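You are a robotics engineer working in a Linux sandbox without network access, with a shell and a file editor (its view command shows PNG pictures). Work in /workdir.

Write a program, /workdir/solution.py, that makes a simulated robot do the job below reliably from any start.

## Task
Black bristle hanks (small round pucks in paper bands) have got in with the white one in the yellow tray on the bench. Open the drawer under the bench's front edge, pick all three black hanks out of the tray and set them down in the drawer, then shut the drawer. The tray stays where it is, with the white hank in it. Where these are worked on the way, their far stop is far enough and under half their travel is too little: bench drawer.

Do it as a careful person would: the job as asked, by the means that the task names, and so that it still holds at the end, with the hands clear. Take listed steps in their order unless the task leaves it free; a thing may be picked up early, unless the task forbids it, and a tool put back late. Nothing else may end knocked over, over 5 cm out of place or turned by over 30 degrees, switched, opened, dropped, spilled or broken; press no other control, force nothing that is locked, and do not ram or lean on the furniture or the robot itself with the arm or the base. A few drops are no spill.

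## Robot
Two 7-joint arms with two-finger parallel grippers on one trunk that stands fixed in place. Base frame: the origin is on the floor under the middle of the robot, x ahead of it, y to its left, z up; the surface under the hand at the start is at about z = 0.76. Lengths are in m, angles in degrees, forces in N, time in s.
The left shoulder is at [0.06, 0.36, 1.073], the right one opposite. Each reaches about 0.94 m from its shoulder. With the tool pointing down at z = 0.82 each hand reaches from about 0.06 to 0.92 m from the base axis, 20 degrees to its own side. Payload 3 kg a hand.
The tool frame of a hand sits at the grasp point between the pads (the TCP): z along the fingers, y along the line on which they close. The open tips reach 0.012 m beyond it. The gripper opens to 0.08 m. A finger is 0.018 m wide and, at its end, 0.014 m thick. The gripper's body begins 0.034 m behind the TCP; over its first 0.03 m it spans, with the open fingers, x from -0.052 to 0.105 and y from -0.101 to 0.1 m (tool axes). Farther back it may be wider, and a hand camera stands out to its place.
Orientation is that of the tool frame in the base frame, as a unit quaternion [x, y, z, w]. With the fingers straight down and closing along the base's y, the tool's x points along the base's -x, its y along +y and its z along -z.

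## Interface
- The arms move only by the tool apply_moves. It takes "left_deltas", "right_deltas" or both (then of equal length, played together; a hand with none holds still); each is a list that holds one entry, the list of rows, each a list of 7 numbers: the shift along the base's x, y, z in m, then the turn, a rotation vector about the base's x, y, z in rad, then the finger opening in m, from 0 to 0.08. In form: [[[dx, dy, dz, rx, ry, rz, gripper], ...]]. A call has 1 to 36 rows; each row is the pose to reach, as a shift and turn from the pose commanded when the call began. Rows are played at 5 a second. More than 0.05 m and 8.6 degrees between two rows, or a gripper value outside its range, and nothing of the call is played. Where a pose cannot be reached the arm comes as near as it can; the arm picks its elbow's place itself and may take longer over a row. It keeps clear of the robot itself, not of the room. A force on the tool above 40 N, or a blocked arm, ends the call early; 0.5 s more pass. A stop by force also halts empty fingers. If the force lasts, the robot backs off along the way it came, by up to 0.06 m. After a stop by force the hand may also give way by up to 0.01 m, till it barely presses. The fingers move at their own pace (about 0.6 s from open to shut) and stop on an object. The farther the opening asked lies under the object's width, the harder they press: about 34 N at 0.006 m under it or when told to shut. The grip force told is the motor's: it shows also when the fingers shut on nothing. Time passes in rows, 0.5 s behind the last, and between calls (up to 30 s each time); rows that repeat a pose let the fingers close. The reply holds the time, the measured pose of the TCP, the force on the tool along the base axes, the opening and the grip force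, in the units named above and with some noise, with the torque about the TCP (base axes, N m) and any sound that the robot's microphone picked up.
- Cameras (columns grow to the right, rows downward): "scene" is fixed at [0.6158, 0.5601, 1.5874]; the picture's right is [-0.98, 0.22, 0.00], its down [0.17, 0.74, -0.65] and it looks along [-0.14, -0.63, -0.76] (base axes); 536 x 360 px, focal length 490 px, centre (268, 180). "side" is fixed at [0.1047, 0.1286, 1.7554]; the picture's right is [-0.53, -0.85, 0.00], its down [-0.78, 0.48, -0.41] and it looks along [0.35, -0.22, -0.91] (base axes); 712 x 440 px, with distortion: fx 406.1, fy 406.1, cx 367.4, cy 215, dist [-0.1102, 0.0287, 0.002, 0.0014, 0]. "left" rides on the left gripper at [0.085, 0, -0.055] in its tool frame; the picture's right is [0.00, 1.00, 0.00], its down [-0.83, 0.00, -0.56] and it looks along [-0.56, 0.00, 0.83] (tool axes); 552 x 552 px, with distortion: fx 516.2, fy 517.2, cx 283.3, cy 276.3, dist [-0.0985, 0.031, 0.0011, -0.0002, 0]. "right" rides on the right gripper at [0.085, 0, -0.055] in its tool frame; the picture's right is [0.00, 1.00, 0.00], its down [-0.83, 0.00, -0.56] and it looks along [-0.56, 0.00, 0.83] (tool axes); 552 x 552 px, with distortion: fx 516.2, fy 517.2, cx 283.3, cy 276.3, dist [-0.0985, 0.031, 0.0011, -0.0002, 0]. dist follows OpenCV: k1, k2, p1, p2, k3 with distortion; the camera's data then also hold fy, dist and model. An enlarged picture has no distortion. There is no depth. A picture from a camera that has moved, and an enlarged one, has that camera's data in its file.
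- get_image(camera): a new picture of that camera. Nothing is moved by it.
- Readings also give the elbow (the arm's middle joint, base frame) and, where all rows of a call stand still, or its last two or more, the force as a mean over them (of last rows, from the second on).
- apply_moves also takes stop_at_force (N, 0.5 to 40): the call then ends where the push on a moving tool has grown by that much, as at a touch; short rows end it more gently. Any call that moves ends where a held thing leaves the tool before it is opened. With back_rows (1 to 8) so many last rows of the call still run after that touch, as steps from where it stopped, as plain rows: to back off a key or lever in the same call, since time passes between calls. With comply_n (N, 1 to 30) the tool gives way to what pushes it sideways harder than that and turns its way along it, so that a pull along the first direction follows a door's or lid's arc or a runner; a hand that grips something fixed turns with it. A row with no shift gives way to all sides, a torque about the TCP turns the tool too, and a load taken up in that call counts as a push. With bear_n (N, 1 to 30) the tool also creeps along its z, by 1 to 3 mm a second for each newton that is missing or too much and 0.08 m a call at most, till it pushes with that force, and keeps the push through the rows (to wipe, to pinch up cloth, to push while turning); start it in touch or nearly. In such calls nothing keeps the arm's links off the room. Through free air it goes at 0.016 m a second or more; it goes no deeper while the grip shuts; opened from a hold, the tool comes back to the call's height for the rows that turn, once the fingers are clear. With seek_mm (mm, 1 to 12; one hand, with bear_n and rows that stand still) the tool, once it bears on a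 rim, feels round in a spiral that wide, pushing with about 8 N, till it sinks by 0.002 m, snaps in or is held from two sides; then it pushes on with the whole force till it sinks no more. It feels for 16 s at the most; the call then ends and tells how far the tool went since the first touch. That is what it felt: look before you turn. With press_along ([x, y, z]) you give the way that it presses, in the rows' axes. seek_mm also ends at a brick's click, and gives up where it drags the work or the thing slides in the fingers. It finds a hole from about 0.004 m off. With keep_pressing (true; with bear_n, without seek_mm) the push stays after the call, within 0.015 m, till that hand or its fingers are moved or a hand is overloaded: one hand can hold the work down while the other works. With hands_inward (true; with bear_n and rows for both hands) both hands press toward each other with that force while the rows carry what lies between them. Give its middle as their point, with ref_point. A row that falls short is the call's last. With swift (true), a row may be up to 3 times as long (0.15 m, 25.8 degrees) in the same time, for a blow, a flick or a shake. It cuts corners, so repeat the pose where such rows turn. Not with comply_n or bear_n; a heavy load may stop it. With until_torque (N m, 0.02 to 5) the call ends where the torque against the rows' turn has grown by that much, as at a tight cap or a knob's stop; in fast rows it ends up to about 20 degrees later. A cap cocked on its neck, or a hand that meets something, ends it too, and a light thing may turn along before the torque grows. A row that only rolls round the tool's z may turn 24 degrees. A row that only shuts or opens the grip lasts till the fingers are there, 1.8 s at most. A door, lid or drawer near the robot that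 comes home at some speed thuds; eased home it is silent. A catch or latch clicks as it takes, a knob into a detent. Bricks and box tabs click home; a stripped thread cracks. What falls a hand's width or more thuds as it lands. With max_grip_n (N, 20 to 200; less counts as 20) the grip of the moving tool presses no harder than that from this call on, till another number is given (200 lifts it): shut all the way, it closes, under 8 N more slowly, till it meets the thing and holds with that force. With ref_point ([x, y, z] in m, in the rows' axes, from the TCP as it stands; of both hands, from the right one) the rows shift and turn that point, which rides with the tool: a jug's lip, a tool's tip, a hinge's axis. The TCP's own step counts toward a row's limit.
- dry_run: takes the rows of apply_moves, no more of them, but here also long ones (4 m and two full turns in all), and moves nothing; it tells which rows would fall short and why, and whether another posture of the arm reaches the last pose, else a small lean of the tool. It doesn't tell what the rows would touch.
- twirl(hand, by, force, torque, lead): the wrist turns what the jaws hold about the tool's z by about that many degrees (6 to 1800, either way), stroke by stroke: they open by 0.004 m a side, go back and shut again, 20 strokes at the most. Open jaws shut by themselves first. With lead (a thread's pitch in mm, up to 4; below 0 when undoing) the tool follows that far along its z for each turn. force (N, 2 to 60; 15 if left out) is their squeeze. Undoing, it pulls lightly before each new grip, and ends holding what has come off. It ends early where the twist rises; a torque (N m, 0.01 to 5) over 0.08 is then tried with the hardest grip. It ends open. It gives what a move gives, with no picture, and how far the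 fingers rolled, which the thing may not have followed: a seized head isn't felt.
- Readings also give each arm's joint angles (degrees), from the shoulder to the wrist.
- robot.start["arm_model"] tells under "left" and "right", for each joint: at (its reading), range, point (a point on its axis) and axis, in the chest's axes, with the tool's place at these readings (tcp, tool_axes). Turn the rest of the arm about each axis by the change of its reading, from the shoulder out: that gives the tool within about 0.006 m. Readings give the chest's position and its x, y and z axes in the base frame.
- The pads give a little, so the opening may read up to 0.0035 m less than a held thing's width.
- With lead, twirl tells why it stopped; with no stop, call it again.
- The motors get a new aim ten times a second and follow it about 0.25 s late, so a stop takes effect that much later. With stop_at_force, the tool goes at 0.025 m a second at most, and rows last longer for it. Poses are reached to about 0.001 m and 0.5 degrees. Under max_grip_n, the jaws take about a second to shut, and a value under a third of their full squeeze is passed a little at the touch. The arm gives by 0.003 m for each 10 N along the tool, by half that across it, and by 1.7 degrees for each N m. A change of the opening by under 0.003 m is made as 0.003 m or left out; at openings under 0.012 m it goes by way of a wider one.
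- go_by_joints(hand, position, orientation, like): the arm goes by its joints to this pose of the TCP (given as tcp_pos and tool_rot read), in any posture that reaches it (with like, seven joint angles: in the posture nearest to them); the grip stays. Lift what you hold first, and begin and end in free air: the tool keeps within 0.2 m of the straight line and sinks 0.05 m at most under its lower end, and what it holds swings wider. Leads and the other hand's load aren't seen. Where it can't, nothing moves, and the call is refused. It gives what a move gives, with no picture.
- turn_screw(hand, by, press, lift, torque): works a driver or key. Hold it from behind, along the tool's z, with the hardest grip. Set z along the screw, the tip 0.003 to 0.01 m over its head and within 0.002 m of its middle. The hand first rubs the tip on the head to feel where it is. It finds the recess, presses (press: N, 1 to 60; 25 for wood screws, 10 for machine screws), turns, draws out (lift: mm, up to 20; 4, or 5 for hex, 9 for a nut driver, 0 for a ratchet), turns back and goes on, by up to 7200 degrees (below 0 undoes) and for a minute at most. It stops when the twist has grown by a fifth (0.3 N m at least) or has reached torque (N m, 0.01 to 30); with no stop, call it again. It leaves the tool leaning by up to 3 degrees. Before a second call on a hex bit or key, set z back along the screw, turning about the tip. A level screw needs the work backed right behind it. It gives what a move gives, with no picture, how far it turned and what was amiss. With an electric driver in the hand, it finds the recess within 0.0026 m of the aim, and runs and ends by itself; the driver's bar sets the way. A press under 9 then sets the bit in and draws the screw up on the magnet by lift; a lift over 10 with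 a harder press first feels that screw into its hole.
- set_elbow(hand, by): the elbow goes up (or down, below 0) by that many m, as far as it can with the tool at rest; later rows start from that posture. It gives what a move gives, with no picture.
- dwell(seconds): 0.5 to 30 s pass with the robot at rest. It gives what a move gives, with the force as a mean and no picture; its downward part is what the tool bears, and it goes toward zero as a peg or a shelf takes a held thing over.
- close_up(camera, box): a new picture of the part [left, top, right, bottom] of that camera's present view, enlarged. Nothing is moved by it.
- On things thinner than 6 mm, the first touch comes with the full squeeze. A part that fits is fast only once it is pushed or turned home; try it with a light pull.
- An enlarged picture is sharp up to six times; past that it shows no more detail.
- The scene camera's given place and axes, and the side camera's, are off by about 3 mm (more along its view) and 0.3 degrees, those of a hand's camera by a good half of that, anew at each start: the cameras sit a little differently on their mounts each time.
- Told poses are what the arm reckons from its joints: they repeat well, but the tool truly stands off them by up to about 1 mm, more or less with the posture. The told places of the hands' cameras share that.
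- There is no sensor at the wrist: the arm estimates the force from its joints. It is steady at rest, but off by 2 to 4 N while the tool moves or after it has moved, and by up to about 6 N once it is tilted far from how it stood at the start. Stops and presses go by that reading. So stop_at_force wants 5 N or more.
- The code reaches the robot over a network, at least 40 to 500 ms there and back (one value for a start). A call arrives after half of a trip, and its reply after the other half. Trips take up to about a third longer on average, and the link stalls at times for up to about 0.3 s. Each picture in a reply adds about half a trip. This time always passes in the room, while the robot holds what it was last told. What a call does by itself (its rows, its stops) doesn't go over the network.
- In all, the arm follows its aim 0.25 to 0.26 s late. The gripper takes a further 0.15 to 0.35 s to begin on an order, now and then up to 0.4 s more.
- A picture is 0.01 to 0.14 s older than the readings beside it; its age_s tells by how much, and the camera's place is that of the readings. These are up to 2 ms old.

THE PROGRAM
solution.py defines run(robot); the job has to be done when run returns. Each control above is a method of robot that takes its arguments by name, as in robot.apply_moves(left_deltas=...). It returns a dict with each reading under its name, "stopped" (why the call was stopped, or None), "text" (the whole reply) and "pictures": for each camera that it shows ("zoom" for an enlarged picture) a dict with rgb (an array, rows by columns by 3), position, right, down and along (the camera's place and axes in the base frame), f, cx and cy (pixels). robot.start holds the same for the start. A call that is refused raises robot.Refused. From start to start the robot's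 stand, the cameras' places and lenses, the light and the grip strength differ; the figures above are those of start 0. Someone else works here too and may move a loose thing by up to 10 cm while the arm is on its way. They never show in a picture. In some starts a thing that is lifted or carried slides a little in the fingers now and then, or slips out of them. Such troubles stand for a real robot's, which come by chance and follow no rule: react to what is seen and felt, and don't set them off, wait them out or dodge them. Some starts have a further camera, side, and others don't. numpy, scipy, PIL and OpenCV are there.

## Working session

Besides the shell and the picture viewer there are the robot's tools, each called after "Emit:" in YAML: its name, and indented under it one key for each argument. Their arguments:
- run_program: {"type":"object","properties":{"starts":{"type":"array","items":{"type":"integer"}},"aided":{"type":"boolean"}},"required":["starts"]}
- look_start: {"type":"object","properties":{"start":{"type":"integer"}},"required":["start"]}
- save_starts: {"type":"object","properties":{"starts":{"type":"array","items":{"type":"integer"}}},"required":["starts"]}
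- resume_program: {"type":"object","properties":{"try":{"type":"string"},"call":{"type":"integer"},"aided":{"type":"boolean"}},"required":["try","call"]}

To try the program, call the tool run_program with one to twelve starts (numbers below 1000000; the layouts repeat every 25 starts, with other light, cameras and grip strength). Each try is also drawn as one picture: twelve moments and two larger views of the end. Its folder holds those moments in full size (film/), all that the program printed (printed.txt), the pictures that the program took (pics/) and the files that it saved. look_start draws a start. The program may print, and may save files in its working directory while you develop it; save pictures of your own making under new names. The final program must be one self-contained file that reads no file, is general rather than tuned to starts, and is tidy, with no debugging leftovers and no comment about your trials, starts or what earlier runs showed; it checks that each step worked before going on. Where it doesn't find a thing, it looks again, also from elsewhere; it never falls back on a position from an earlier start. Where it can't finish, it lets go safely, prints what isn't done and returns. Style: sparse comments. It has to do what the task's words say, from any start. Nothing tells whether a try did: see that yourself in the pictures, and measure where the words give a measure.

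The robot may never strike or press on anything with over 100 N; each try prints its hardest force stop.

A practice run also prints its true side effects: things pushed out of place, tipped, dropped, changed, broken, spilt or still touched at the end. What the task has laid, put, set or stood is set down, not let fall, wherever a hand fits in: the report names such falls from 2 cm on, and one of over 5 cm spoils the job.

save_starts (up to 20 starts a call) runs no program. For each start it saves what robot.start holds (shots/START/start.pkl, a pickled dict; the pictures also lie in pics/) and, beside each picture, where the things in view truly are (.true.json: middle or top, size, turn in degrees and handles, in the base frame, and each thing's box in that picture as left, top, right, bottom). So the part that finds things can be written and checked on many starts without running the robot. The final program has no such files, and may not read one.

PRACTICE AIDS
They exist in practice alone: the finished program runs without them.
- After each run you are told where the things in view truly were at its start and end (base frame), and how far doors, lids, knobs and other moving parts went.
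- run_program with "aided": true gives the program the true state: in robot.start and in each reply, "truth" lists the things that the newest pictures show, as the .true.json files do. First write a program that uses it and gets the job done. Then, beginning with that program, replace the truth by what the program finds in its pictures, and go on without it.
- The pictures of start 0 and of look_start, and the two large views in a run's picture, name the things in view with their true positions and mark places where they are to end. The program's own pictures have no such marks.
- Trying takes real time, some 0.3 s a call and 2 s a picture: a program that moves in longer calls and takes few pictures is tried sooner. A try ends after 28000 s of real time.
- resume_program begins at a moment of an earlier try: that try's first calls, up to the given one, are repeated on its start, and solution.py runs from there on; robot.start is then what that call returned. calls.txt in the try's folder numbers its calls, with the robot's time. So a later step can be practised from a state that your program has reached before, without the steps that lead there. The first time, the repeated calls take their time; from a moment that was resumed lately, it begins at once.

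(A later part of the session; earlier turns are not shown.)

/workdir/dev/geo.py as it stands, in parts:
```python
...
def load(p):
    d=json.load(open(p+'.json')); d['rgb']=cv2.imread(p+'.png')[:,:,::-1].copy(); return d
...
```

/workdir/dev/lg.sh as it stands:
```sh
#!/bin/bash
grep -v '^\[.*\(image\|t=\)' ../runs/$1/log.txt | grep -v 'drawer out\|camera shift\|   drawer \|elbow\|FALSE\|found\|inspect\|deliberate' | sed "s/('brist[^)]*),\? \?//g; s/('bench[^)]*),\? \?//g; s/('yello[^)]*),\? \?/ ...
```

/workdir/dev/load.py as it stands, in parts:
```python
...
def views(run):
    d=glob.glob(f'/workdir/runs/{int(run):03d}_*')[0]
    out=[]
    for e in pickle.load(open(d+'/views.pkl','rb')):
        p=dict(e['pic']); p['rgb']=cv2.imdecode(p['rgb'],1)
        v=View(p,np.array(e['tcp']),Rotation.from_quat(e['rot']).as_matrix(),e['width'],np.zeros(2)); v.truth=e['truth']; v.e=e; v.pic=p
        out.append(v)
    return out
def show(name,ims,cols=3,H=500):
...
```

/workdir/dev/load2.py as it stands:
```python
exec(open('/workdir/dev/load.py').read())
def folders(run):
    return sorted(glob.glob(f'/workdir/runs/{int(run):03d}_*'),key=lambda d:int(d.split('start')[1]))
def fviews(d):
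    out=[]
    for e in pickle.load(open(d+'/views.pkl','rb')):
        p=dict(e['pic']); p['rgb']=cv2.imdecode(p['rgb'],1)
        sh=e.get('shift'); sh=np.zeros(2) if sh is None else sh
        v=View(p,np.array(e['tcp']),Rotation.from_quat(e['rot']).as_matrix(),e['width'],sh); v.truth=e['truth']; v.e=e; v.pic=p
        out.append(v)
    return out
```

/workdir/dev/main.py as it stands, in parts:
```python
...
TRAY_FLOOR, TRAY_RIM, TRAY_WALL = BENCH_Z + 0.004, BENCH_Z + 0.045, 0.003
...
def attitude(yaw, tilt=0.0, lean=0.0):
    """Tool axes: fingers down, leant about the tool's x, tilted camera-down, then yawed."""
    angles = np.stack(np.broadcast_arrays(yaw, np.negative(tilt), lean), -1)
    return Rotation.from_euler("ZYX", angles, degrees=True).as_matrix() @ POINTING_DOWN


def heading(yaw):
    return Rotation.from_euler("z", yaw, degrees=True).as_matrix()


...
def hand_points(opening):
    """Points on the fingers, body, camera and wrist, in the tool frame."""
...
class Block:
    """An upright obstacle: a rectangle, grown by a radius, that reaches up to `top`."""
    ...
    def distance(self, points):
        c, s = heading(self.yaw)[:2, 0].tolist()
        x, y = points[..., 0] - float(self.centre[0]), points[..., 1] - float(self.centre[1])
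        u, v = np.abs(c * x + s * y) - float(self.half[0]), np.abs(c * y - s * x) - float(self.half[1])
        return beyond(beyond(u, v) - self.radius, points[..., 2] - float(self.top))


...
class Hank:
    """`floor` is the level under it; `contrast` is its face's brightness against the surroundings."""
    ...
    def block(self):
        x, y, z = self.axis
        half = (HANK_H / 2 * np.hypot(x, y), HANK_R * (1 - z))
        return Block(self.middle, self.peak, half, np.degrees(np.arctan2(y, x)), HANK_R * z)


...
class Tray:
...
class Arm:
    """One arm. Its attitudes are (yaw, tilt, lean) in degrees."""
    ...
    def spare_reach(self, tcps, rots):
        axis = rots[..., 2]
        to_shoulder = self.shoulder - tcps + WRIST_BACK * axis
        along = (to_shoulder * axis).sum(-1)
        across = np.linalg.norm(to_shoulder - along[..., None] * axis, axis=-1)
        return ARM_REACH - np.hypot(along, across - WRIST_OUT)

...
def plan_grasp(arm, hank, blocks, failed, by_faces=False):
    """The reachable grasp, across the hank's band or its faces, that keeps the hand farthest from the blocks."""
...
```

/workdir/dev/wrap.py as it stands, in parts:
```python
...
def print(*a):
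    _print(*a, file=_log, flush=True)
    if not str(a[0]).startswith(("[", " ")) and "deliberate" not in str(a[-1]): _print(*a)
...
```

```bash
cd /workdir/dev; for s in 41 43; do echo "== $s"; ./lg.sh 017_start$s 230; done
```

```text
== 41
truth [(0.755, -0.056, 0.778, 0), (0.755, 0.028, 0.778, 0), (0.855, -0.056, 0.778, 0), ]
hanks [([0.7554, 0.0279, 0.778], -0.71), ([0.7552, -0.056, 0.778], -0.57), ([0.8552, -0.0562, 0.778], -0.45)]
grasp [ 0.755 -0.056  0.778] right 50.0 -8.0 0.055 room 0.0074
set-down [ 0.463 -0.161  0.662] 35.0 room 0.0135 tilt -8.0
drop hank
truth [(0.743, -0.048, 0.778, 180)]
hanks [([0.7429, -0.0482, 0.778], -0.61), ([0.8555, -0.0562, 0.778], -0.45), ([0.7555, 0.0278, 0.778], -0.72)]
grasp [ 0.743 -0.048  0.778] right 35.0 -12.0 0.055 room 0.0080
set-down [ 0.413 -0.146  0.662] 5.0 room 0.0116 tilt -12.0
drop tilt_tray
truth [(0.775, -0.047, 0.778, 180)]
hanks [([0.7553, 0.0277, 0.778], -0.7), ([0.7753, -0.0473, 0.778], -0.56), ([0.855, -0.0563, 0.778], -0.42)]
grasp [0.755 0.028 0.778] right 50.0 4.0 0.055 room 0.0063
set-down [ 0.484 -0.161  0.662] -40.0 room 0.0133 tilt 4.0
drop rim
truth [(0.727, -0.058, 0.791, 90), (0.777, -0.047, 0.778, 180)]
hanks [([0.8552, -0.0562, 0.778], -0.42), ([0.7767, -0.0469, 0.778], -0.71), ([0.7268, -0.0583, 0.791], -1.71, [1.0, 0.03, 0.08])]
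grasp [ 0.777 -0.047  0.778] right 35.0 0.0 0.055 room 0.0060
set-down [ 0.473 -0.161  0.662] -40.0 room 0.0126 tilt 0.0
drop corner
truth [(0.726, 0.047, 0.778, 180)]
hanks [([0.8556, -0.0561, 0.778], -0.45), ([0.7268, 0.0472, 0.778], -0.87), ([0.7273, -0.0575, 0.7902], -1.59, [1.0, 0.03, 0.02])]
grasp [0.727 0.047 0.778] right 45.0 4.0 0.055 room -0.0024
nudge [ 0.02  -0.015 -0.   ] 5.0 0.0 room 0.013432458974421024
truth [(0.743, 0.034, 0.778, 180)]
hanks [([0.855, -0.0559, 0.778], -0.45), ([0.7432, 0.0336, 0.778], -0.82), ([0.7266, -0.0577, 0.7903], -1.05, [1.0, 0.06, 0.02])]
grasp [0.743 0.034 0.778] right -45.0 -4.0 0.055 room 0.0006
nudge [ 0.023 -0.01  -0.   ] 5.0 8.0 room 0.01819247007369995
truth [(0.765, 0.025, 0.778, 180)]
hanks [([0.7656, 0.0251, 0.778], -0.71), ([0.8554, -0.0559, 0.778], -0.45), ([0.7269, -0.0574, 0.7903], -1.07, [-1.0, -0.08, 0.02])]
grasp [0.766 0.025 0.778] right 50.0 4.0 0.055 room 0.0090
set-down [ 0.484 -0.161  0.662] -40.0 room 0.0129 tilt 4.0
drop rim
truth [(0.634, -0.04, 0.786, 89)]
hanks [([0.8555, -0.0562, 0.778], -0.45), ([0.6487, -0.0393, 0.7864], -1.36, [1.0, 0.03, 0.03]), ([0.7225, -0.0579, 0.792], -0.77, [0.68, 0.02, 0.73])]
grasp [ 0.649 -0.039  0.786] right 0.0 32.0 0.055 room 0.0141
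set-down [ 0.423 -0.146  0.672] 5.0 room 0.012 tilt -32.0
confirm 0.65 [ 0.0006 -0.0005  0.0016]
touch at [ 0.0002 -0.0001 -0.001 ]
truth [(0.6, -0.045, 0.774, 0)]
hanks [([0.8556, -0.056, 0.778], -0.46), ([0.7271, -0.0578, 0.7911], -1.78, [1.0, 0.03, 0.08]), ([0.601, -0.0437, 0.774], -0.62)]
grasp [ 0.601 -0.044  0.774] right 0.0 0.0 0.055 room 0.0080
set-down [ 0.503 -0.146  0.662] 5.0 room 0.0176 tilt 0.0
drop drop
truth [(0.515, -0.131, 0.662, 0)]
hanks [([0.5157, -0.1311, 0.662], -0.51), ([0.8555, -0.0558, 0.778], -0.46), ([0.4324, -0.1449, 0.662], -0.48)]
grasp [ 0.516 -0.131  0.662] right 0.0 0.0 0.055 room 0.0130
set-down [0.493 0.004 0.662] 35.0 room 0.0136 tilt 0.0
touch at [0.0007 0.0005 0.0002]
truth [(0.493, 0.003, 0.662, 0)]
hanks [([0.4936, 0.003, 0.662], -0.71), ([0.8553, -0.0561, 0.778], -0.45), ([0.7273, -0.0581, 0.7902], -1.07, [1.0, 0.06, 0.01])]
grasp [ 0.855 -0.056  0.778] right -25.0 32.0 0.055 room 0.0012
set-down [ 0.503 -0.176  0.662] -40.0 room 0.0146 tilt 32.0
Moving a hank: the hank slipped out of the fingers
truth [(0.804, -0.023, 0.778, 180)]
hanks [([0.4936, 0.0031, 0.662], -0.71), ([0.8038, -0.0234, 0.778], -0.68), ([0.727, -0.0585, 0.7903], -1.66, [1.0, 0.08, 0.02])]
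grasp [ 0.804 -0.023  0.778] right -5.0 8.0 0.055 room 0.0080
set-down [ 0.513 -0.146  0.662] 5.0 room 0.0172 tilt 8.0
touch at [ 0.0003 -0.0002 -0.0027]
truth [(0.512, -0.147, 0.662, 180)]
hanks [([0.4938, 0.0028, 0.662], -0.71), ([0.5131, -0.1469, 0.662], -0.53), ([0.7264, -0.0569, 0.7901], -1.04, [1.0, 0.07, 0.01])]
grasp [ 0.726 -0.057  0.79 ] right 95.0 0.0 0.028 room -0.0014
nudge [ 0.025  0.003 -0.   ] 5.0 0.0 room 0.02123931422829628
truth [(0.727, -0.057, 0.791, 90)]
hanks [([0.4937, 0.0032, 0.662], -0.71), ([0.5128, -0.1465, 0.662], -0.53), ([0.7264, -0.0563, 0.79], -1.07, [-1.0, -0.07, 0.0])]
grasp [ 0.726 -0.056  0.79 ] right 95.0 0.0 0.028 room -0.0015
nudge [0.015 0.02  0.   ] 5.0 0.0 room 0.021589087322354317
truth [(0.726, -0.045, 0.791, 90)]
hanks [([0.4937, 0.0032, 0.662], -0.71), ([0.513, -0.1467, 0.662], -0.53), ([0.7266, -0.0439, 0.79], -1.04, [-1.0, -0.04, 0.0])]
grasp [ 0.727 -0.044  0.79 ] right 5.0 -16.0 0.055 room 0.0070
set-down [ 0.433 -0.086  0.674] 5.0 room 0.0205 tilt -16.0
confirm 0.87 [ 0.0009 -0.0013  0.0008]
touch at [0.0005 0.0007 0.0074]
truth [(0.434, -0.086, 0.675, 90)]
hanks [([0.4938, 0.0033, 0.662], -0.68), ([0.513, -0.1465, 0.662], -0.52), ([0.4337, -0.085, 0.6743], -0.97, [1.0, 0.07, 0.02])]
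grasp [ 0.434 -0.085  0.674] right 5.0 -32.0 0.055 room 0.0190
set-down [ 0.533 -0.056  0.672] -25.0 room 0.0031 tilt 32.0
confirm 0.8 [ 0.0023 -0.0016  0.0008]
Moving a hank: stopped in row 5 (right hand): force
hanks [([0.4939, 0.003, 0.662], -0.68), ([0.5131, -0.1467, 0.662], -0.51), ([0.4325, -0.1478, 0.662], -0.42), ([0.4344, -0.087, 0.6745], -1.03, [1.0, 0.06, 0.04])]
truth [(0.677, -0.086, 0.675, 90), (0.736, 0.003, 0.662, 0), (0.756, -0.147, 0.662, 180)]
cpu 164.3
== 43
truth [(0.705, -0.006, 0.778, 0), (0.705, 0.078, 0.778, 0), (0.805, -0.006, 0.778, 0), ]
hanks [([0.7065, 0.0778, 0.778], -0.73), ([0.7065, -0.0055, 0.778], -0.55), ([0.8058, -0.0058, 0.778], -0.47)]
grasp [0.706 0.078 0.778] right -50.0 -12.0 0.055 room 0.0077
set-down [ 0.405 -0.095  0.662] 5.0 room 0.0122 tilt -12.0
drop hank
truth [(0.739, 0.052, 0.778, 0)]
hanks [([0.7065, -0.0058, 0.778], -0.49), ([0.8059, -0.0061, 0.778], -0.46), ([0.7405, 0.0523, 0.778], -0.59)]
grasp [ 0.707 -0.006  0.778] right 50.0 -12.0 0.055 room 0.0079
set-down [ 0.405 -0.095  0.662] 5.0 room 0.0122 tilt -12.0
drop corner
truth [(0.691, 0.09, 0.791, 90)]
hanks [([0.8059, -0.0056, 0.778], -0.47), ([0.7406, 0.0527, 0.778], -0.66), ([0.6916, 0.0895, 0.7903], -1.41, [1.0, -0.03, 0.02])]
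grasp [0.692 0.089 0.79 ] right 90.0 0.0 0.028 room 0.0066
set-down [ 0.386 -0.155  0.674] 5.0 room 0.0108 tilt 0.0
confirm 0.82 [ 0.0003  0.0028 -0.0011]
touch at [ 0.0002  0.0001 -0.0012]
truth [(0.385, -0.155, 0.674, 90)]
hanks [([0.7407, 0.0525, 0.778], -0.66), ([0.806, -0.0058, 0.778], -0.47), ([0.3868, -0.1539, 0.6742], -1.01, [-0.09, 1.0, 0.02])]
grasp [0.741 0.052 0.778] right 0.0 4.0 0.055 room 0.0114
set-down [ 0.456 -0.095  0.662] 5.0 room 0.0145 tilt 4.0
drop drop
truth [(0.607, -0.062, 0.774, 0)]
hanks [([0.8064, -0.0059, 0.778], -0.47), ([0.6093, -0.0611, 0.774], -0.55), ([0.3866, -0.1544, 0.6744], -0.99, [-0.06, 1.0, 0.03])]
grasp [ 0.609 -0.061  0.774] right 0.0 0.0 0.055 room 0.0080
set-down [ 0.455 -0.095  0.662] 5.0 room 0.0176 tilt 0.0
drop tilt_tray
truth [(0.71, -0.009, 0.791, 90), (0.806, -0.006, 0.778, 0)]
hanks [([0.807, -0.0059, 0.778], -0.47), ([0.7108, -0.0088, 0.7904], -1.34, [-0.58, -0.82, 0.03]), ([0.387, -0.1541, 0.6744], -0.95, [-0.06, 1.0, 0.03])]
grasp [ 0.711 -0.009  0.79 ] right 55.0 -16.0 0.055 room 0.0073
set-down [0.386 0.055 0.674] 5.0 room 0.0172 tilt -14.0
confirm 0.89 [ 0.0015  0.0022 -0.0028]
touch at [0.0001 0.0001 0.0002]
truth [(0.386, 0.055, 0.675, 90)]
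hanks [([0.8072, -0.006, 0.778], -0.47), ([0.3865, 0.0554, 0.6744], -1.08, [0.99, 0.1, 0.03]), ([0.3869, -0.1536, 0.6743], -0.99, [-0.09, 1.0, 0.02])]
grasp [0.386 0.055 0.674] right 5.0 -32.0 0.055 room 0.0139
set-down [ 0.446 -0.065  0.672] -40.0 room 0.01 tilt 32.0
confirm 0.8 [ 0.0022 -0.0002 -0.0031]
touch at [-0.0003  0.0001 -0.0011]
truth [(0.443, -0.063, 0.662, 180)]
hanks [([0.445, -0.0634, 0.662], -0.58), ([0.8069, -0.0063, 0.778], -0.47), ([0.3869, -0.1537, 0.6743], -0.96, [-0.08, 1.0, 0.02])]
grasp [ 0.807 -0.006  0.778] right 55.0 12.0 0.055 room 0.0040
set-down [0.466 0.04  0.662] -25.0 room 0.012 tilt 12.0
drop drop
truth [(0.786, -0.005, 0.778, 0)]
hanks [([0.4449, -0.0635, 0.662], -0.58), ([0.7862, -0.0044, 0.778], -0.53), ([0.3868, -0.1538, 0.6743], -0.97, [-0.08, 1.0, 0.02])]
grasp [ 0.786 -0.004  0.778] right 60.0 8.0 0.055 room 0.0084
set-down [0.445 0.055 0.662] 35.0 room 0.0115 tilt 8.0
drop tilt_drawer
truth [(0.423, -0.001, 0.662, 180)]
hanks [([0.4253, -0.0017, 0.662], -0.68), ([0.4448, -0.0635, 0.662], -0.55), ([0.3868, -0.154, 0.6744], -0.96, [-0.04, 1.0, 0.03])]
grasp [ 0.425 -0.002  0.662] right -45.0 0.0 0.055 room 0.0089
set-down [0.425 0.07  0.662] 50.0 room 0.009 tilt 0.0
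touch at [ 0.0002  0.0004 -0.0003]
truth [(0.425, 0.069, 0.662, 180)]
hanks [([0.4266, 0.0678, 0.662], -0.79), ([0.4448, -0.0635, 0.662], -0.58), ([0.3865, -0.1537, 0.6744], -0.95, [-0.08, 1.0, 0.03])]
truth [(0.509, -0.155, 0.674, 90), (0.548, 0.069, 0.662, 180), (0.567, -0.063, 0.662, 180)]
cpu 285.9
```

```bash
cd /workdir/dev; grep -n "image\|drop\|truth\|grasp\|found" ../runs/017_start41/log.txt | sed -n '60,125p' | cut -c1-220; cat load.py
```

```text
168:[118] image right #33
170:[120] image right #34
172:      found [0.7259 0.0476 0.778 ] [0. 0. 1.] score 0.80 contrast -0.92
173:      found [ 0.7273 -0.0575  0.7902] [1.   0.03 0.02] score 0.77 contrast -1.59
175:   grasp [0.727 0.047 0.778] right 45.0 4.0 0.055 room -0.0024
183:[127] image right #35
184:      truth [('black', 0.743, 0.034, 0.778, 180)]
187:[129] image right #36
189:[131] image right #37
191:[133] image right #38
193:[135] image right #39
195:      found [0.7435 0.0335 0.778 ] [0. 0. 1.] score 0.96 contrast -0.87
196:      found [ 0.855  -0.0558  0.778 ] [0. 0. 1.] score 0.95 contrast -0.54
197:      found [0.8554 0.0276 0.778 ] [0. 0. 1.] score 0.94 contrast 0.33
198:      found [ 0.7266 -0.0577  0.7903] [1.   0.06 0.02] score 0.83 contrast -1.05
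200:   grasp [0.743 0.034 0.778] right -45.0 -4.0 0.055 room 0.0006
208:[142] image right #40
209:      truth [('black', 0.765, 0.025, 0.778, 180)]
212:[144] image right #41
214:[146] image right #42
216:[148] image right #43
218:[150] image right #44
220:      found [0.7656 0.0247 0.778 ] [0. 0. 1.] score 0.96 contrast -0.76
221:      found [ 0.8556 -0.0561  0.778 ] [0. 0. 1.] score 0.94 contrast -0.56
222:      found [0.8556 0.0277 0.778 ] [0. 0. 1.] score 0.94 contrast 0.37
223:      found [ 0.7269 -0.0574  0.7903] [-1.   -0.08  0.02] score 0.82 contrast -1.07
225:   grasp [0.766 0.025 0.778] right 50.0 4.0 0.055 room 0.0090
229:[153] image right #45
236: drop rim
240:[162] image right #46
241:      truth [('black', 0.634, -0.04, 0.786, 89)]
244:[164] image right #47
246:[166] image right #48
248:[168] image right #49
250:[170] image right #50
252:      found [ 0.727  -0.0577  0.7908] [1.   0.01 0.06] score 0.81 contrast -1.80
253:      found [ 0.6342 -0.0401  0.7862] [1.   0.07 0.01] score 0.55 contrast 0.18
255:[172] image right #51
257:[174] image right #52
259:[176] image right #53
261:      found [0.8555 0.0275 0.778 ] [0. 0. 1.] score 0.95 contrast 0.33
262:      found [ 0.8552 -0.0555  0.778 ] [0. 0. 1.] score 0.95 contrast -0.55
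263:      found [ 0.6487 -0.0393  0.7864] [1.   0.03 0.03] score 0.56 contrast -1.36
264:      found [ 0.7225 -0.0579  0.792 ] [0.68 0.02 0.73] score 0.55 contrast -0.77
266:   grasp [ 0.649 -0.039  0.786] right 0.0 32.0 0.055 room 0.0141
270:[179] image right #54
285:[192] image right #55
288:[194] image right #56
289:      truth [('black', 0.6, -0.045, 0.774, 0)]
291:[196] image right #57
293:[198] image right #58
295:[200] image right #59
297:      found [ 0.855 -0.056  0.778] [0. 0. 1.] score 0.94 contrast -0.55
298:      found [0.8558 0.0276 0.778 ] [0. 0. 1.] score 0.94 contrast 0.34
299:      found [ 0.7268 -0.0575  0.7902] [1.   0.07 0.02] score 0.84 contrast -1.02
302:[203] image right #60
304:[205] image right #61
306:[207] image right #62
308:      found [ 0.7271 -0.0578  0.7911] [1.   0.03 0.08] score 0.82 contrast -1.78
309:      found [ 0.601  -0.0437  0.774 ] [0. 0. 1.] score 0.82 contrast -0.62
311:   grasp [ 0.601 -0.044  0.774] right 0.0 0.0 0.055 room 0.0080
315:[210] image right #63
322: drop drop
326:[219] image right #64
329:[221] image right #65
330:      truth [('black', 0.515, -0.131, 0.662, 0)]
import pickle, glob, sys, os
exec(open('/workdir/dev/main.py').read())
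np.set_printoptions(precision=4,suppress=True,linewidth=220)
def views(run):
    d=glob.glob(f'/workdir/runs/{int(run):03d}_*')[0]
    out=[]
    for e in pickle.load(open(d+'/views.pkl','rb')):
        p=dict(e['pic']); p['rgb']=cv2.imdecode(p['rgb'],1)
        v=View(p,np.array(e['tcp']),Rotation.from_quat(e['rot']).as_matrix(),e['width'],np.zeros(2)); v.truth=e['truth']; v.e=e; v.pic=p
        out.append(v)
    return out
def show(name,ims,cols=3,H=500):
    o=[]
    for im in ims:
        im=np.clip(im,0,255).astype(np.uint8)
        im=cv2.cvtColor(im,cv2.COLOR_GRAY2BGR) if im.ndim==2 else im[:,:,::-1]
        o.append(cv2.resize(np.ascontiguousarray(im),(int(im.shape[1]*H/im.shape[0]),H),interpolation=cv2.INTER_AREA))
    rows=[np.hstack(o[i:i+cols]) for i in range(0,len(o),cols)]; W=max(r.shape[1] for r in rows)
    cv2.imwrite('/workdir/dev/'+name,np.vstack([np.pad(r,((0,0),(0,W-r.shape[1]),(0,0))) for r in rows]))
```

```bash
cd /workdir/dev; python3 - <<'EOF'
exec(open('load2.py').read())
V=fviews('/workdir/runs/017_start41')
show('m.png',[V[i].rgb for i in (46,48,49,50,54,55,56,63,65)],cols=3,H=480)
for i in (46,54,55,65): print(i,[(t['name'],t['centre'],t.get('tilt')) for t in V[i].truth if 'hank' in t['name'] or 'band' in t['name']])
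EOF
```

```text
46 [('black bristle hank', [0.634, -0.04, 0.786], 89), ('black bristle hank', [0.727, -0.058, 0.791], 90), ('black bristle hank', [0.855, -0.056, 0.778], 0), ('paper band', [0.65, -0.04, 0.787], 90), ('paper band', [0.727, -0.058, 0.791], 90), ('bristle hank', [0.607, -0.06, 0.662], 0), ('paper band', [0.607, -0.06, 0.662], 0), ('bristle hank', [0.507, 0.08, 0.662], 0), ('paper band', [0.507, 0.08, 0.662], 0), ('bristle hank', [0.607, 0.01, 0.662], 0), ('paper band', [0.607, 0.01, 0.662], 0), ('bristle hank', [0.607, 0.08, 0.662], 0), ('paper band', [0.607, 0.08, 0.662], 0)]
54 [('black bristle hank', [0.634, -0.04, 0.786], 89), ('black bristle hank', [0.727, -0.058, 0.791], 90), ('black bristle hank', [0.855, -0.056, 0.778], 0), ('paper band', [0.65, -0.04, 0.787], 90), ('paper band', [0.727, -0.058, 0.791], 90), ('yellow hank tray', [0.803, -0.014, 0.782], 0), ('paper band', [0.855, -0.056, 0.778], 0), ('bristle hank', [0.855, 0.028, 0.778], 0), ('paper band', [0.855, 0.028, 0.778], 0)]
55 []
65 [('black bristle hank', [0.515, -0.131, 0.662], 0), ('black bristle hank', [0.727, -0.058, 0.791], 90), ('black bristle hank', [0.855, -0.056, 0.778], 0), ('paper band', [0.727, -0.058, 0.791], 90), ('yellow hank tray', [0.803, -0.014, 0.782], 0), ('paper band', [0.855, -0.056, 0.778], 0), ('bristle hank', [0.855, 0.028, 0.778], 0), ('paper band', [0.855, 0.028, 0.778], 0)]
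```

View /workdir/dev/m.png

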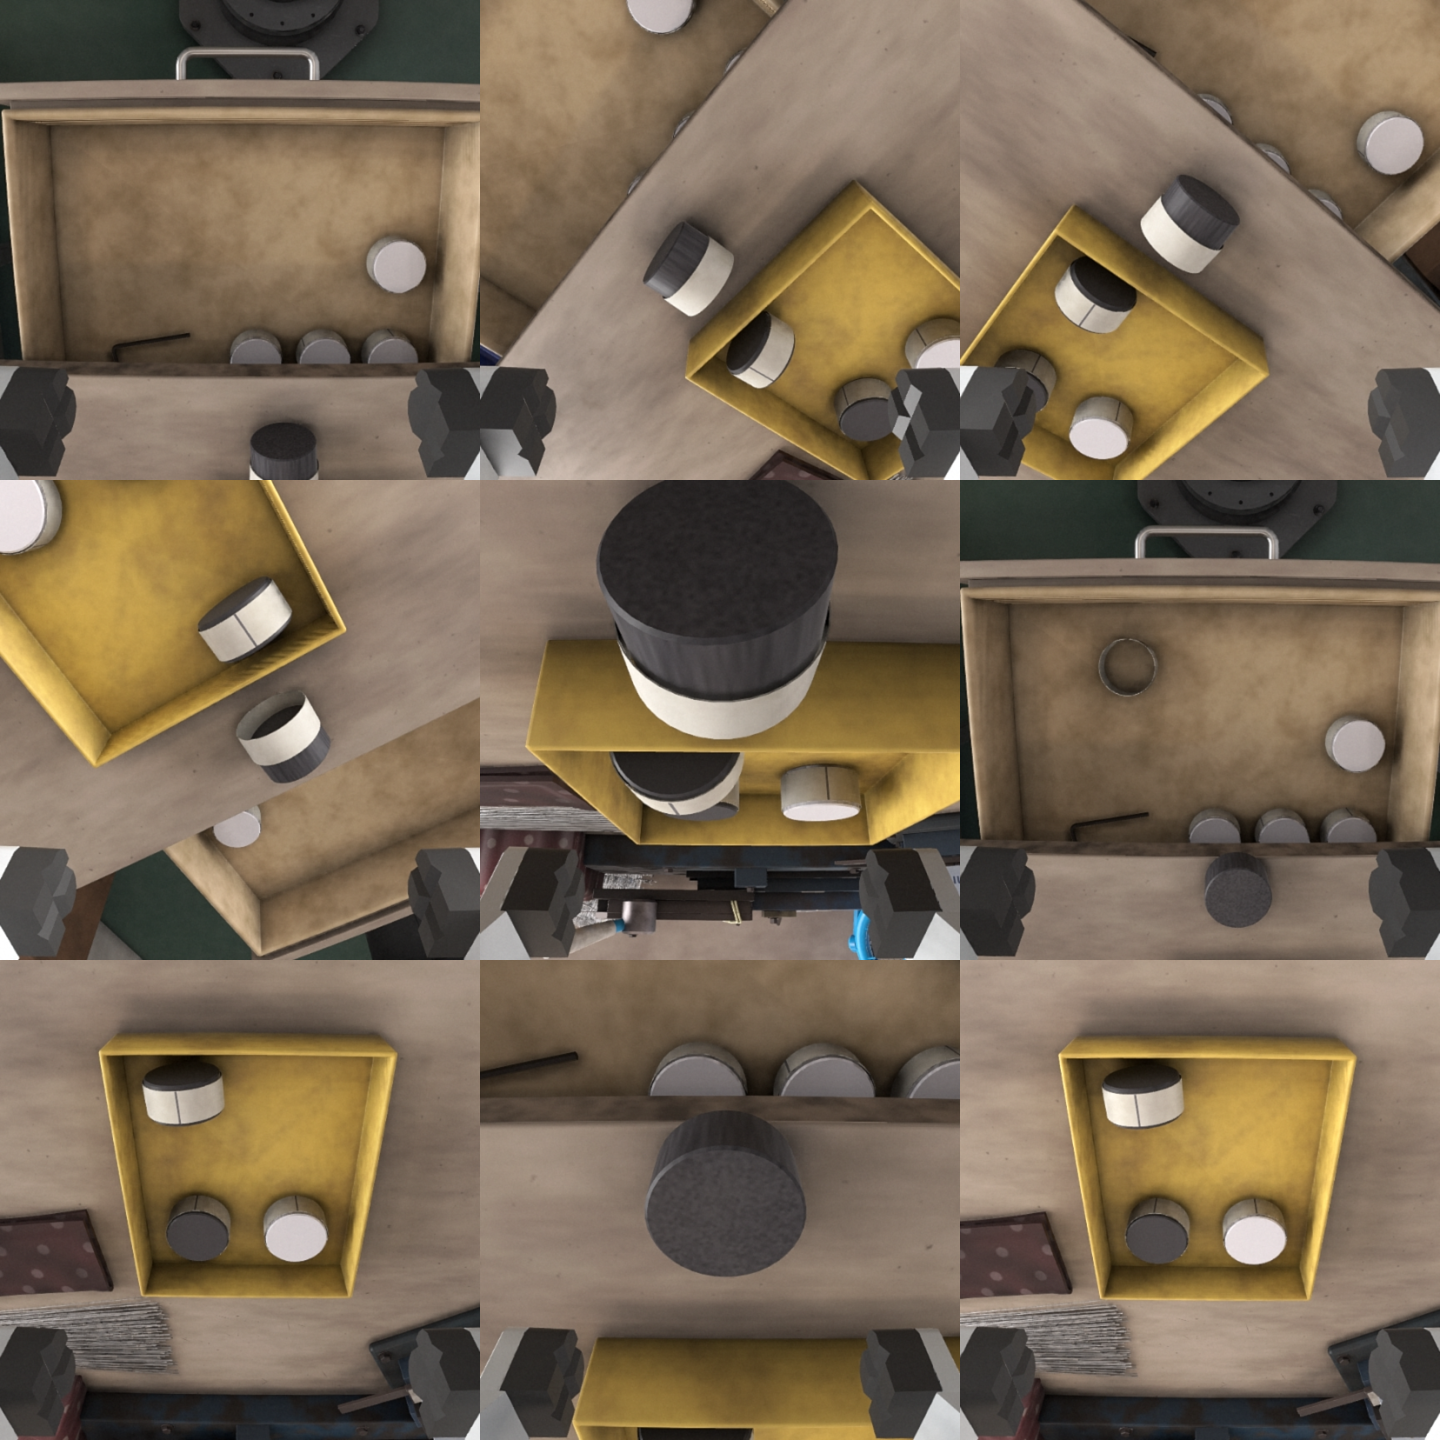

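```bash
cd /workdir/dev; for s in 51 44 42; do echo "== $s"; ./lg.sh 017_start$s 200 | grep -v '^hanks'; done
```

```text
== 51
truth [(0.705, 0.044, 0.778, 0), (0.705, 0.128, 0.778, 0), (0.805, 0.044, 0.778, 0), ]
grasp [0.705 0.129 0.778] left -50.0 -12.0 0.055 room 0.0080
set-down [ 0.402 -0.045  0.662] -5.0 room 0.0122 tilt -12.0
drop drop
truth [(0.535, 0.031, 0.774, 0)]
grasp [0.535 0.032 0.774] left -0.0 0.0 0.055 room 0.0080
set-down [ 0.432 -0.06   0.662] 40.0 room 0.0132 tilt 0.0
drop tilt_tray
truth [(0.705, 0.043, 0.778, 0), (0.71, 0.099, 0.791, 90)]
grasp [0.711 0.1   0.79 ] left -85.0 0.0 0.028 room 0.0193
set-down [0.422 0.105 0.674] -5.0 room 0.0119 tilt 0.0
confirm 0.83 [0.0006 0.0004 0.0019]
touch at [ 0.0003 -0.0006  0.0005]
truth [(0.423, 0.105, 0.674, 90)]
grasp [0.705 0.044 0.778] left 50.0 -12.0 0.055 room 0.0080
set-down [ 0.402 -0.045  0.662] -5.0 room 0.0122 tilt -12.0
drop drop
truth [(0.442, -0.003, 0.662, 0)]
grasp [ 0.443 -0.002  0.662] left -25.0 0.0 0.055 room 0.0130
set-down [ 0.432 -0.075  0.662] -50.0 room 0.0076 tilt 0.0
Moving a hank: the hank slipped out of the fingers
truth [(0.407, -0.099, 0.675, 90)]
grasp [0.805 0.045 0.778] left -50.0 12.0 0.055 room 0.0079
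set-down [ 0.472 -0.03   0.662] 10.0 room 0.012 tilt 12.0
drop hank
truth [(0.739, 0.126, 0.791, 90)]
grasp [0.74  0.127 0.79 ] left -90.0 0.0 0.028 room 0.0122
set-down [ 0.382 -0.03   0.674] -5.0 room 0.0129 tilt 0.0
confirm 0.84 [-0.0018 -0.001  -0.0006]
touch at [-0.     -0.0003  0.0038]
truth [(0.382, -0.03, 0.675, 90)]
truth [(0.505, -0.03, 0.675, 90), (0.53, -0.099, 0.675, 90), (0.545, 0.105, 0.674, 90)]
truth [(0.626, -0.03, 0.675, 90), (0.651, -0.099, 0.675, 90), (0.666, 0.105, 0.674, 90)]
cpu 143.4
== 44
truth [(0.755, -0.056, 0.778, 0), (0.755, 0.028, 0.778, 0), (0.855, -0.056, 0.778, 0), ]
grasp [0.754 0.029 0.778] right 50.0 4.0 0.055 room 0.0063
set-down [ 0.483 -0.16   0.662] -40.0 room 0.0133 tilt 4.0
drop drop
truth [(0.522, -0.111, 0.662, 0)]
grasp [ 0.521 -0.11   0.662] right 0.0 4.0 0.055 room 0.0106
set-down [0.494 0.005 0.662] 35.0 room 0.0144 tilt 4.0
touch at [ 0.0006 -0.0003 -0.0002]
truth [(0.495, 0.005, 0.662, 0)]
grasp [ 0.754 -0.054  0.778] right 50.0 -8.0 0.055 room 0.0074
set-down [ 0.464 -0.16   0.662] 35.0 room 0.014 tilt -8.0
drop tilt_drawer
truth [(0.466, -0.049, 0.662, 180), (0.496, 0.01, 0.662, 0)]
grasp [ 0.466 -0.048  0.662] right 35.0 -4.0 0.055 room 0.0081
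set-down [ 0.473 -0.16   0.662] 35.0 room 0.0125 tilt -4.0
touch at [ 0.0002  0.     -0.0025]
truth [(0.472, -0.161, 0.662, 180)]
grasp [ 0.854 -0.054  0.778] right -25.0 32.0 0.055 room 0.0011
set-down [ 0.413 -0.115  0.662] 170.0 room 0.0125 tilt 32.0
drop tilt_strip
truth [(0.634, -0.124, 0.787, 90)]
grasp [ 0.634 -0.124  0.786] right -35.0 32.0 0.055 room 0.0137
set-down [ 0.423 -0.04   0.672] -10.0 room 0.0124 tilt -32.0
confirm 0.8 [ 0.003  -0.0015 -0.0005]
touch at [ 0.0006  0.0001 -0.003 ]
truth [(0.427, -0.04, 0.662, 180)]
truth [(0.55, -0.04, 0.662, 180), (0.596, -0.161, 0.662, 180), (0.62, 0.01, 0.662, 0)]
cpu 25.4
== 42
truth [(0.755, -0.056, 0.778, 0), (0.755, 0.028, 0.778, 0), (0.855, -0.056, 0.778, 0), ]
grasp [0.754 0.029 0.778] right 50.0 4.0 0.055 room 0.0062
set-down [ 0.483 -0.159  0.662] -40.0 room 0.0133 tilt 4.0
drop hank
truth [(0.756, -0.055, 0.778, 0), (0.777, -0.053, 0.806, 0)]
grasp [ 0.777 -0.052  0.807] right 35.0 -4.0 0.055 room 0.0075
set-down [ 0.473 -0.159  0.662] 35.0 room 0.0125 tilt -4.0
confirm 0.94 [ 0.001   0.0015 -0.0033]
touch at [0.0006 0.0002 0.0019]
truth [(0.473, -0.159, 0.662, 0)]
grasp [ 0.756 -0.054  0.778] right 50.0 -8.0 0.055 room 0.0075
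set-down [0.473 0.006 0.662] 20.0 room 0.0164 tilt -8.0
drop drop
truth [(0.586, -0.019, 0.774, 0)]
grasp [ 0.585 -0.017  0.774] right 0.0 0.0 0.055 room 0.0080
set-down [ 0.493 -0.009  0.662] 35.0 room 0.012 tilt 0.0
drop drop
truth [(0.524, -0.013, 0.662, 0)]
grasp [ 0.525 -0.012  0.662] right 0.0 8.0 0.055 room 0.0085
set-down [0.443 0.006 0.662] 170.0 room 0.0148 tilt 8.0
Moving a hank: the hanks are no longer as they were seen
grasp [ 0.524 -0.012  0.662] right -25.0 24.0 0.055 room 0.0101
set-down [ 0.453 -0.009  0.662] 140.0 room 0.012 tilt 24.0
Moving a hank: the hanks are no longer as they were seen
grasp [ 0.854 -0.055  0.778] right -25.0 32.0 0.055 room 0.0006
nudge [-0.025  0.004  0.   ] 5.0 24.0 room 0.00827257614582777
truth [(0.83, -0.052, 0.778, 0)]
grasp [ 0.829 -0.051  0.778] right 60.0 16.0 0.055 room 0.0064
set-down [0.443 0.006 0.662] 155.0 room 0.0132 tilt 16.0
Moving a hank: stopped in row 7 (right hand): the held thing left the tool; the commanded pose is now the measured one
truth [(0.73, -0.036, 0.778, 0)]
grasp [ 0.73  -0.035  0.778] right 0.0 0.0 0.055 room 0.0103
set-down [ 0.493 -0.084  0.662] 35.0 room 0.0121 tilt 0.0
drop tilt_tray
truth [(0.769, -0.058, 0.794, 64)]
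grasp [ 0.769 -0.056  0.794] right 0.0 16.0 0.055 room -0.0014
nudge [0.004 0.025 0.   ] 5.0 0.0 room 0.02161623607642682
truth [(0.758, -0.038, 0.791, 90)]
grasp [ 0.756 -0.035  0.791] right 165.0 -20.0 0.055 room 0.0120
set-down [0.433 0.006 0.674] 5.0 room 0.017 tilt -16.0
confirm 0.88 [-0.0012 -0.0003 -0.0014]
touch at [-0.0008 -0.0004  0.0018]
truth [(0.43, 0.006, 0.675, 90)]
grasp [0.43  0.007 0.674] right 5.0 -32.0 0.055 room 0.0101
set-down [ 0.433 -0.084  0.672] 155.0 room 0.0145 tilt 32.0
confirm 0.76 [ 0.0009 -0.0002 -0.001 ]
touch at [-0.0001 -0.0001 -0.    ]
truth [(0.433, -0.082, 0.662, 0)]
truth [(0.556, -0.082, 0.662, 0), (0.595, -0.159, 0.662, 0), (0.647, -0.013, 0.662, 0)]
truth [(0.677, -0.082, 0.662, 0), (0.716, -0.159, 0.662, 0), (0.768, -0.013, 0.662, 0)]
cpu 108.4
```

```bash
cd /workdir/dev; ls ../runs/017_start44; python3 - <<'EOF'
import pickle,glob
for d in sorted(glob.glob('/workdir/runs/01[3-7]_*')):
    try: E=pickle.load(open(d+'/views.pkl','rb'))
    except Exception as e: continue
    for e in E[::-1]:
        T=e['truth'] or []
        B=[t for t in T if t['name']=='black bristle hank' and t['centre'][2]<0.72]
        if len(B)==3 or e is E[-5]:
            out=[]
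            for b in B:
                c=[t for t in T if t['name']=='paper band' and sum(abs(x-y) for x,y in zip(t['centre'],b['centre']))<0.03]
                out.append((b['tilt'],[[round(1000*(x-y)) for x,y in zip(t['centre'],b['centre'])] for t in c]))
            print(d[-11:],out); break
print([t for t in T if 'hank' in t['name'] or 'band' in t['name']][:4])
EOF
```

```text
calls.txt
film
film.png
log.txt
pics
printed.txt
solution.py
views.pkl
/013_start0 [(0, [[0, 0, 0]]), (0, [[0, 0, 0]]), (0, [[0, 0, 0]])]
/013_start1 [(0, [[0, 0, 0]]), (0, [[0, 0, 0]]), (0, [[0, 0, 0]])]
013_start12 [(0, [[0, 0, 0]]), (0, [[0, 0, 0]]), (0, [[0, 0, 0]])]
/014_start0 []
014_start12 [(0, [[0, 0, 0]]), (0, [[0, 0, 0]]), (0, [[0, 0, 0]])]
015_start40 [(180, [[0, 0, -3]]), (180, [[0, 0, 0]]), (0, [[0, 0, 0]])]
015_start41 []
016_start41 []
016_start42 [(0, [[0, 0, 0]]), (180, [[0, 0, -3]]), (180, [[0, 0, 0]])]
016_start43 []
016_start44 [(0, [[0, 0, 0]]), (0, [[0, 0, 0]]), (90, [[0, 0, 0]])]
016_start45 [(180, [[0, 0, 1]]), (0, [[0, 0, 0]]), (0, [[0, 0, 0]])]
016_start51 [(0, [[0, 0, 0]]), (180, [[0, 0, 0]]), (180, [[0, 0, 0]])]
017_start41 [(0, []), (90, [[0, 0, 0]]), (180, [[0, 0, -3]])]
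017_start42 [(0, [[0, 0, 0]]), (0, [[0, 0, 0]]), (0, [[0, 0, 0]])]
017_start43 [(90, [[0, 0, 1]]), (180, [[0, -1, -3]]), (180, [[1, 0, -3]])]
017_start44 [(180, [[0, 0, -3]]), (0, [[0, 0, 0]]), (180, [[0, 0, -3]])]
017_start45 [(0, [[0, 0, 0]]), (0, [[0, 0, 0]]), (180, [[0, 0, 0]])]
017_start51 [(90, [[0, 0, 0]]), (90, [[0, -1, 1]]), (90, [[0, 0, 0]])]
[{'name': 'black bristle hank', 'centre': [0.651, -0.099, 0.675], 'size': [0.052, 0.051, 0.028], 'yaw': 155.0, 'tilt': 90, 'foot_top_z': [0.644, 0.706]}, {'name': 'black bristle hank', 'centre': [0.666, 0.105, 0.674], 'size': [0.052, 0.051, 0.028], 'yaw': 175.0, 'tilt': 90, 'foot_top_z': [0.648, 0.699]}, {'name': 'black bristle hank', 'centre': [0.626, -0.03, 0.675], 'size': [0.052, 0.051, 0.028], 'yaw': -5.0, 'tilt': 90, 'foot_top_z': [0.649, 0.7]}, {'name': 'yellow hank tray', 'centre': [0.753, 0.086, 0.782], 'size': [0.19, 0.22, 0.045], 'yaw': -90.0, 'tilt': 0, 'foot_top_z': [0.76, 0.805]}]
```

```bash
cd /workdir/dev; grep -h "grasp" ../runs/01[0-3]_start{12,14,16,17,19,37,112}/log.txt 2>/dev/null | head -30; python3 - <<'EOF'
import pickle,glob
for d in ['017_start44','017_start43']:
    E=pickle.load(open('/workdir/runs/'+d+'/views.pkl','rb')); prev=set()
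    for i,e in enumerate(E):
        T=e['truth'] or []
        for b in [t for t in T if t['name']=='black bristle hank' and t['tilt']>5]:
            c=[t for t in T if t['name']=='paper band' and sum(abs(x-y) for x,y in zip(t['centre'],b['centre']))<0.03]
            o=str((b['centre'],b['tilt'],[[round(1000*(x-y)) for x,y in zip(t['centre'],b['centre'])] for t in c]))
            if c and o not in prev: print(d,i,o); prev.add(o)
EOF
```

```text
   grasp right 50.0 -8.0 0.008 room 0.008097239
   grasp right 65.0 32.0 0.005 room 0.0027793646
   grasp left -50.0 -4.0 0.005 room 0.007837597
   grasp left -45.0 12.0 0.005 room 0.00613388
   grasp right 35.0 20.0 0.011 room -0.00040039863
   grasp right 65.0 28.0 0.005 room 0.0038393044
   grasp right 50.0 4.0 0.005 room 0.006480041
   grasp right 50.0 -8.0 0.008 room 0.0076165227
   grasp right 65.0 32.0 0.005 room 0.00277053
017_start44 21 ([0.466, -0.049, 0.662], 180, [[0, 0, 0]])
017_start44 27 ([0.472, -0.161, 0.662], 180, [[1, 0, -3]])
017_start44 30 ([0.634, -0.124, 0.787], 90, [[0, 0, 0]])
017_start44 36 ([0.427, -0.04, 0.662], 180, [[0, 0, -3]])
017_start44 39 ([0.596, -0.161, 0.662], 180, [[0, 0, -3]])
017_start44 39 ([0.55, -0.04, 0.662], 180, [[0, 0, -3]])
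017_start43 18 ([0.691, 0.09, 0.791], 90, [[0, 0, 0]])
017_start43 24 ([0.385, -0.155, 0.674], 90, [[0, 0, 1]])
017_start43 51 ([0.71, -0.009, 0.791], 90, [[0, 0, 0]])
017_start43 72 ([0.386, 0.055, 0.675], 90, [[0, 0, 0]])
017_start43 93 ([0.443, -0.063, 0.662], 180, [[0, 0, -3]])
017_start43 135 ([0.443, -0.063, 0.662], 180, [[0, -1, -3]])
017_start43 135 ([0.423, -0.001, 0.662], 180, [[0, 0, 0]])
017_start43 144 ([0.425, 0.069, 0.662], 180, [[0, 0, -3]])
017_start43 165 ([0.509, -0.155, 0.674], 90, [[0, 0, 1]])
017_start43 165 ([0.567, -0.063, 0.662], 180, [[0, -1, -3]])
017_start43 165 ([0.548, 0.069, 0.662], 180, [[1, 0, -3]])
```

```bash
cd /workdir/dev; cat > t8.py <<'EOF'
exec(open('load2.py').read())
class R: pass
r=R(); r.start=pickle.load(open('/workdir/shots/12/start.pkl','rb'))
arm=Arm(r,'right')
tray=Tray(np.array([0.803,-0.014,0.76]),np.array([0.11,0.095]),0.0)
H=[Hank(np.array([0.855,-0.056,0.778]),0.764,-1),Hank(np.array([0.855,0.028,0.778]),0.764,1)]
def walls(thick):
    (x, y), axes = tray.half - TRAY_WALL, heading(0)
    return [Block(tray.centre + side * axes @ offset, TRAY_RIM, half, 0) for side in (-1, 1) for offset, half in (((x + thick, 0, 0), (thick, y)), ((0, y + thick, 0), (x, thick)))]
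for th in (0.0015,0.004,0.0075,0.02):
    B=walls(th)+[H[1].block(),Block(H[0].middle,0.759,(0.3,0.3))]
    g=plan_grasp(arm,H[0],B,[])
    P=hand_points(0.066); W=g.tcp+P@attitude(*g.angles).T
    D=np.array([b.distance(W) for b in B]); i,j=np.unravel_index(D.argmin(),D.shape)
    print(th,g.yaw,g.tilt,g.room,g.offset,arm.spare_reach(g.tcp,attitude(*g.angles)),'block',i,'pt',P[j],W[j])
EOF
python3 t8.py
```

```text
0.0015 65.0 28.0 0.004838818218559027 [0.0042 0.     0.0109] 0.008330353639865562 block 1 pt [ 0.0105 -0.06   -0.024 ] [ 0.9001 -0.1012  0.8059]
0.004 65.0 28.0 0.00483881589025259 [0.0042 0.     0.0109] 0.008330353639865562 block 1 pt [ 0.0105 -0.06   -0.024 ] [ 0.9001 -0.1012  0.8059]
0.0075 65.0 28.0 0.00483881589025259 [0.0042 0.     0.0109] 0.008330353639865562 block 1 pt [ 0.0105 -0.06   -0.024 ] [ 0.9001 -0.1012  0.8059]
0.02 -25.0 32.0 0.0008028857409954071 [0.0048 0.     0.0106] 0.01166614648011366 block 1 pt [-0.009  -0.0485  0.012 ] [ 0.8457 -0.1052  0.7841]
```

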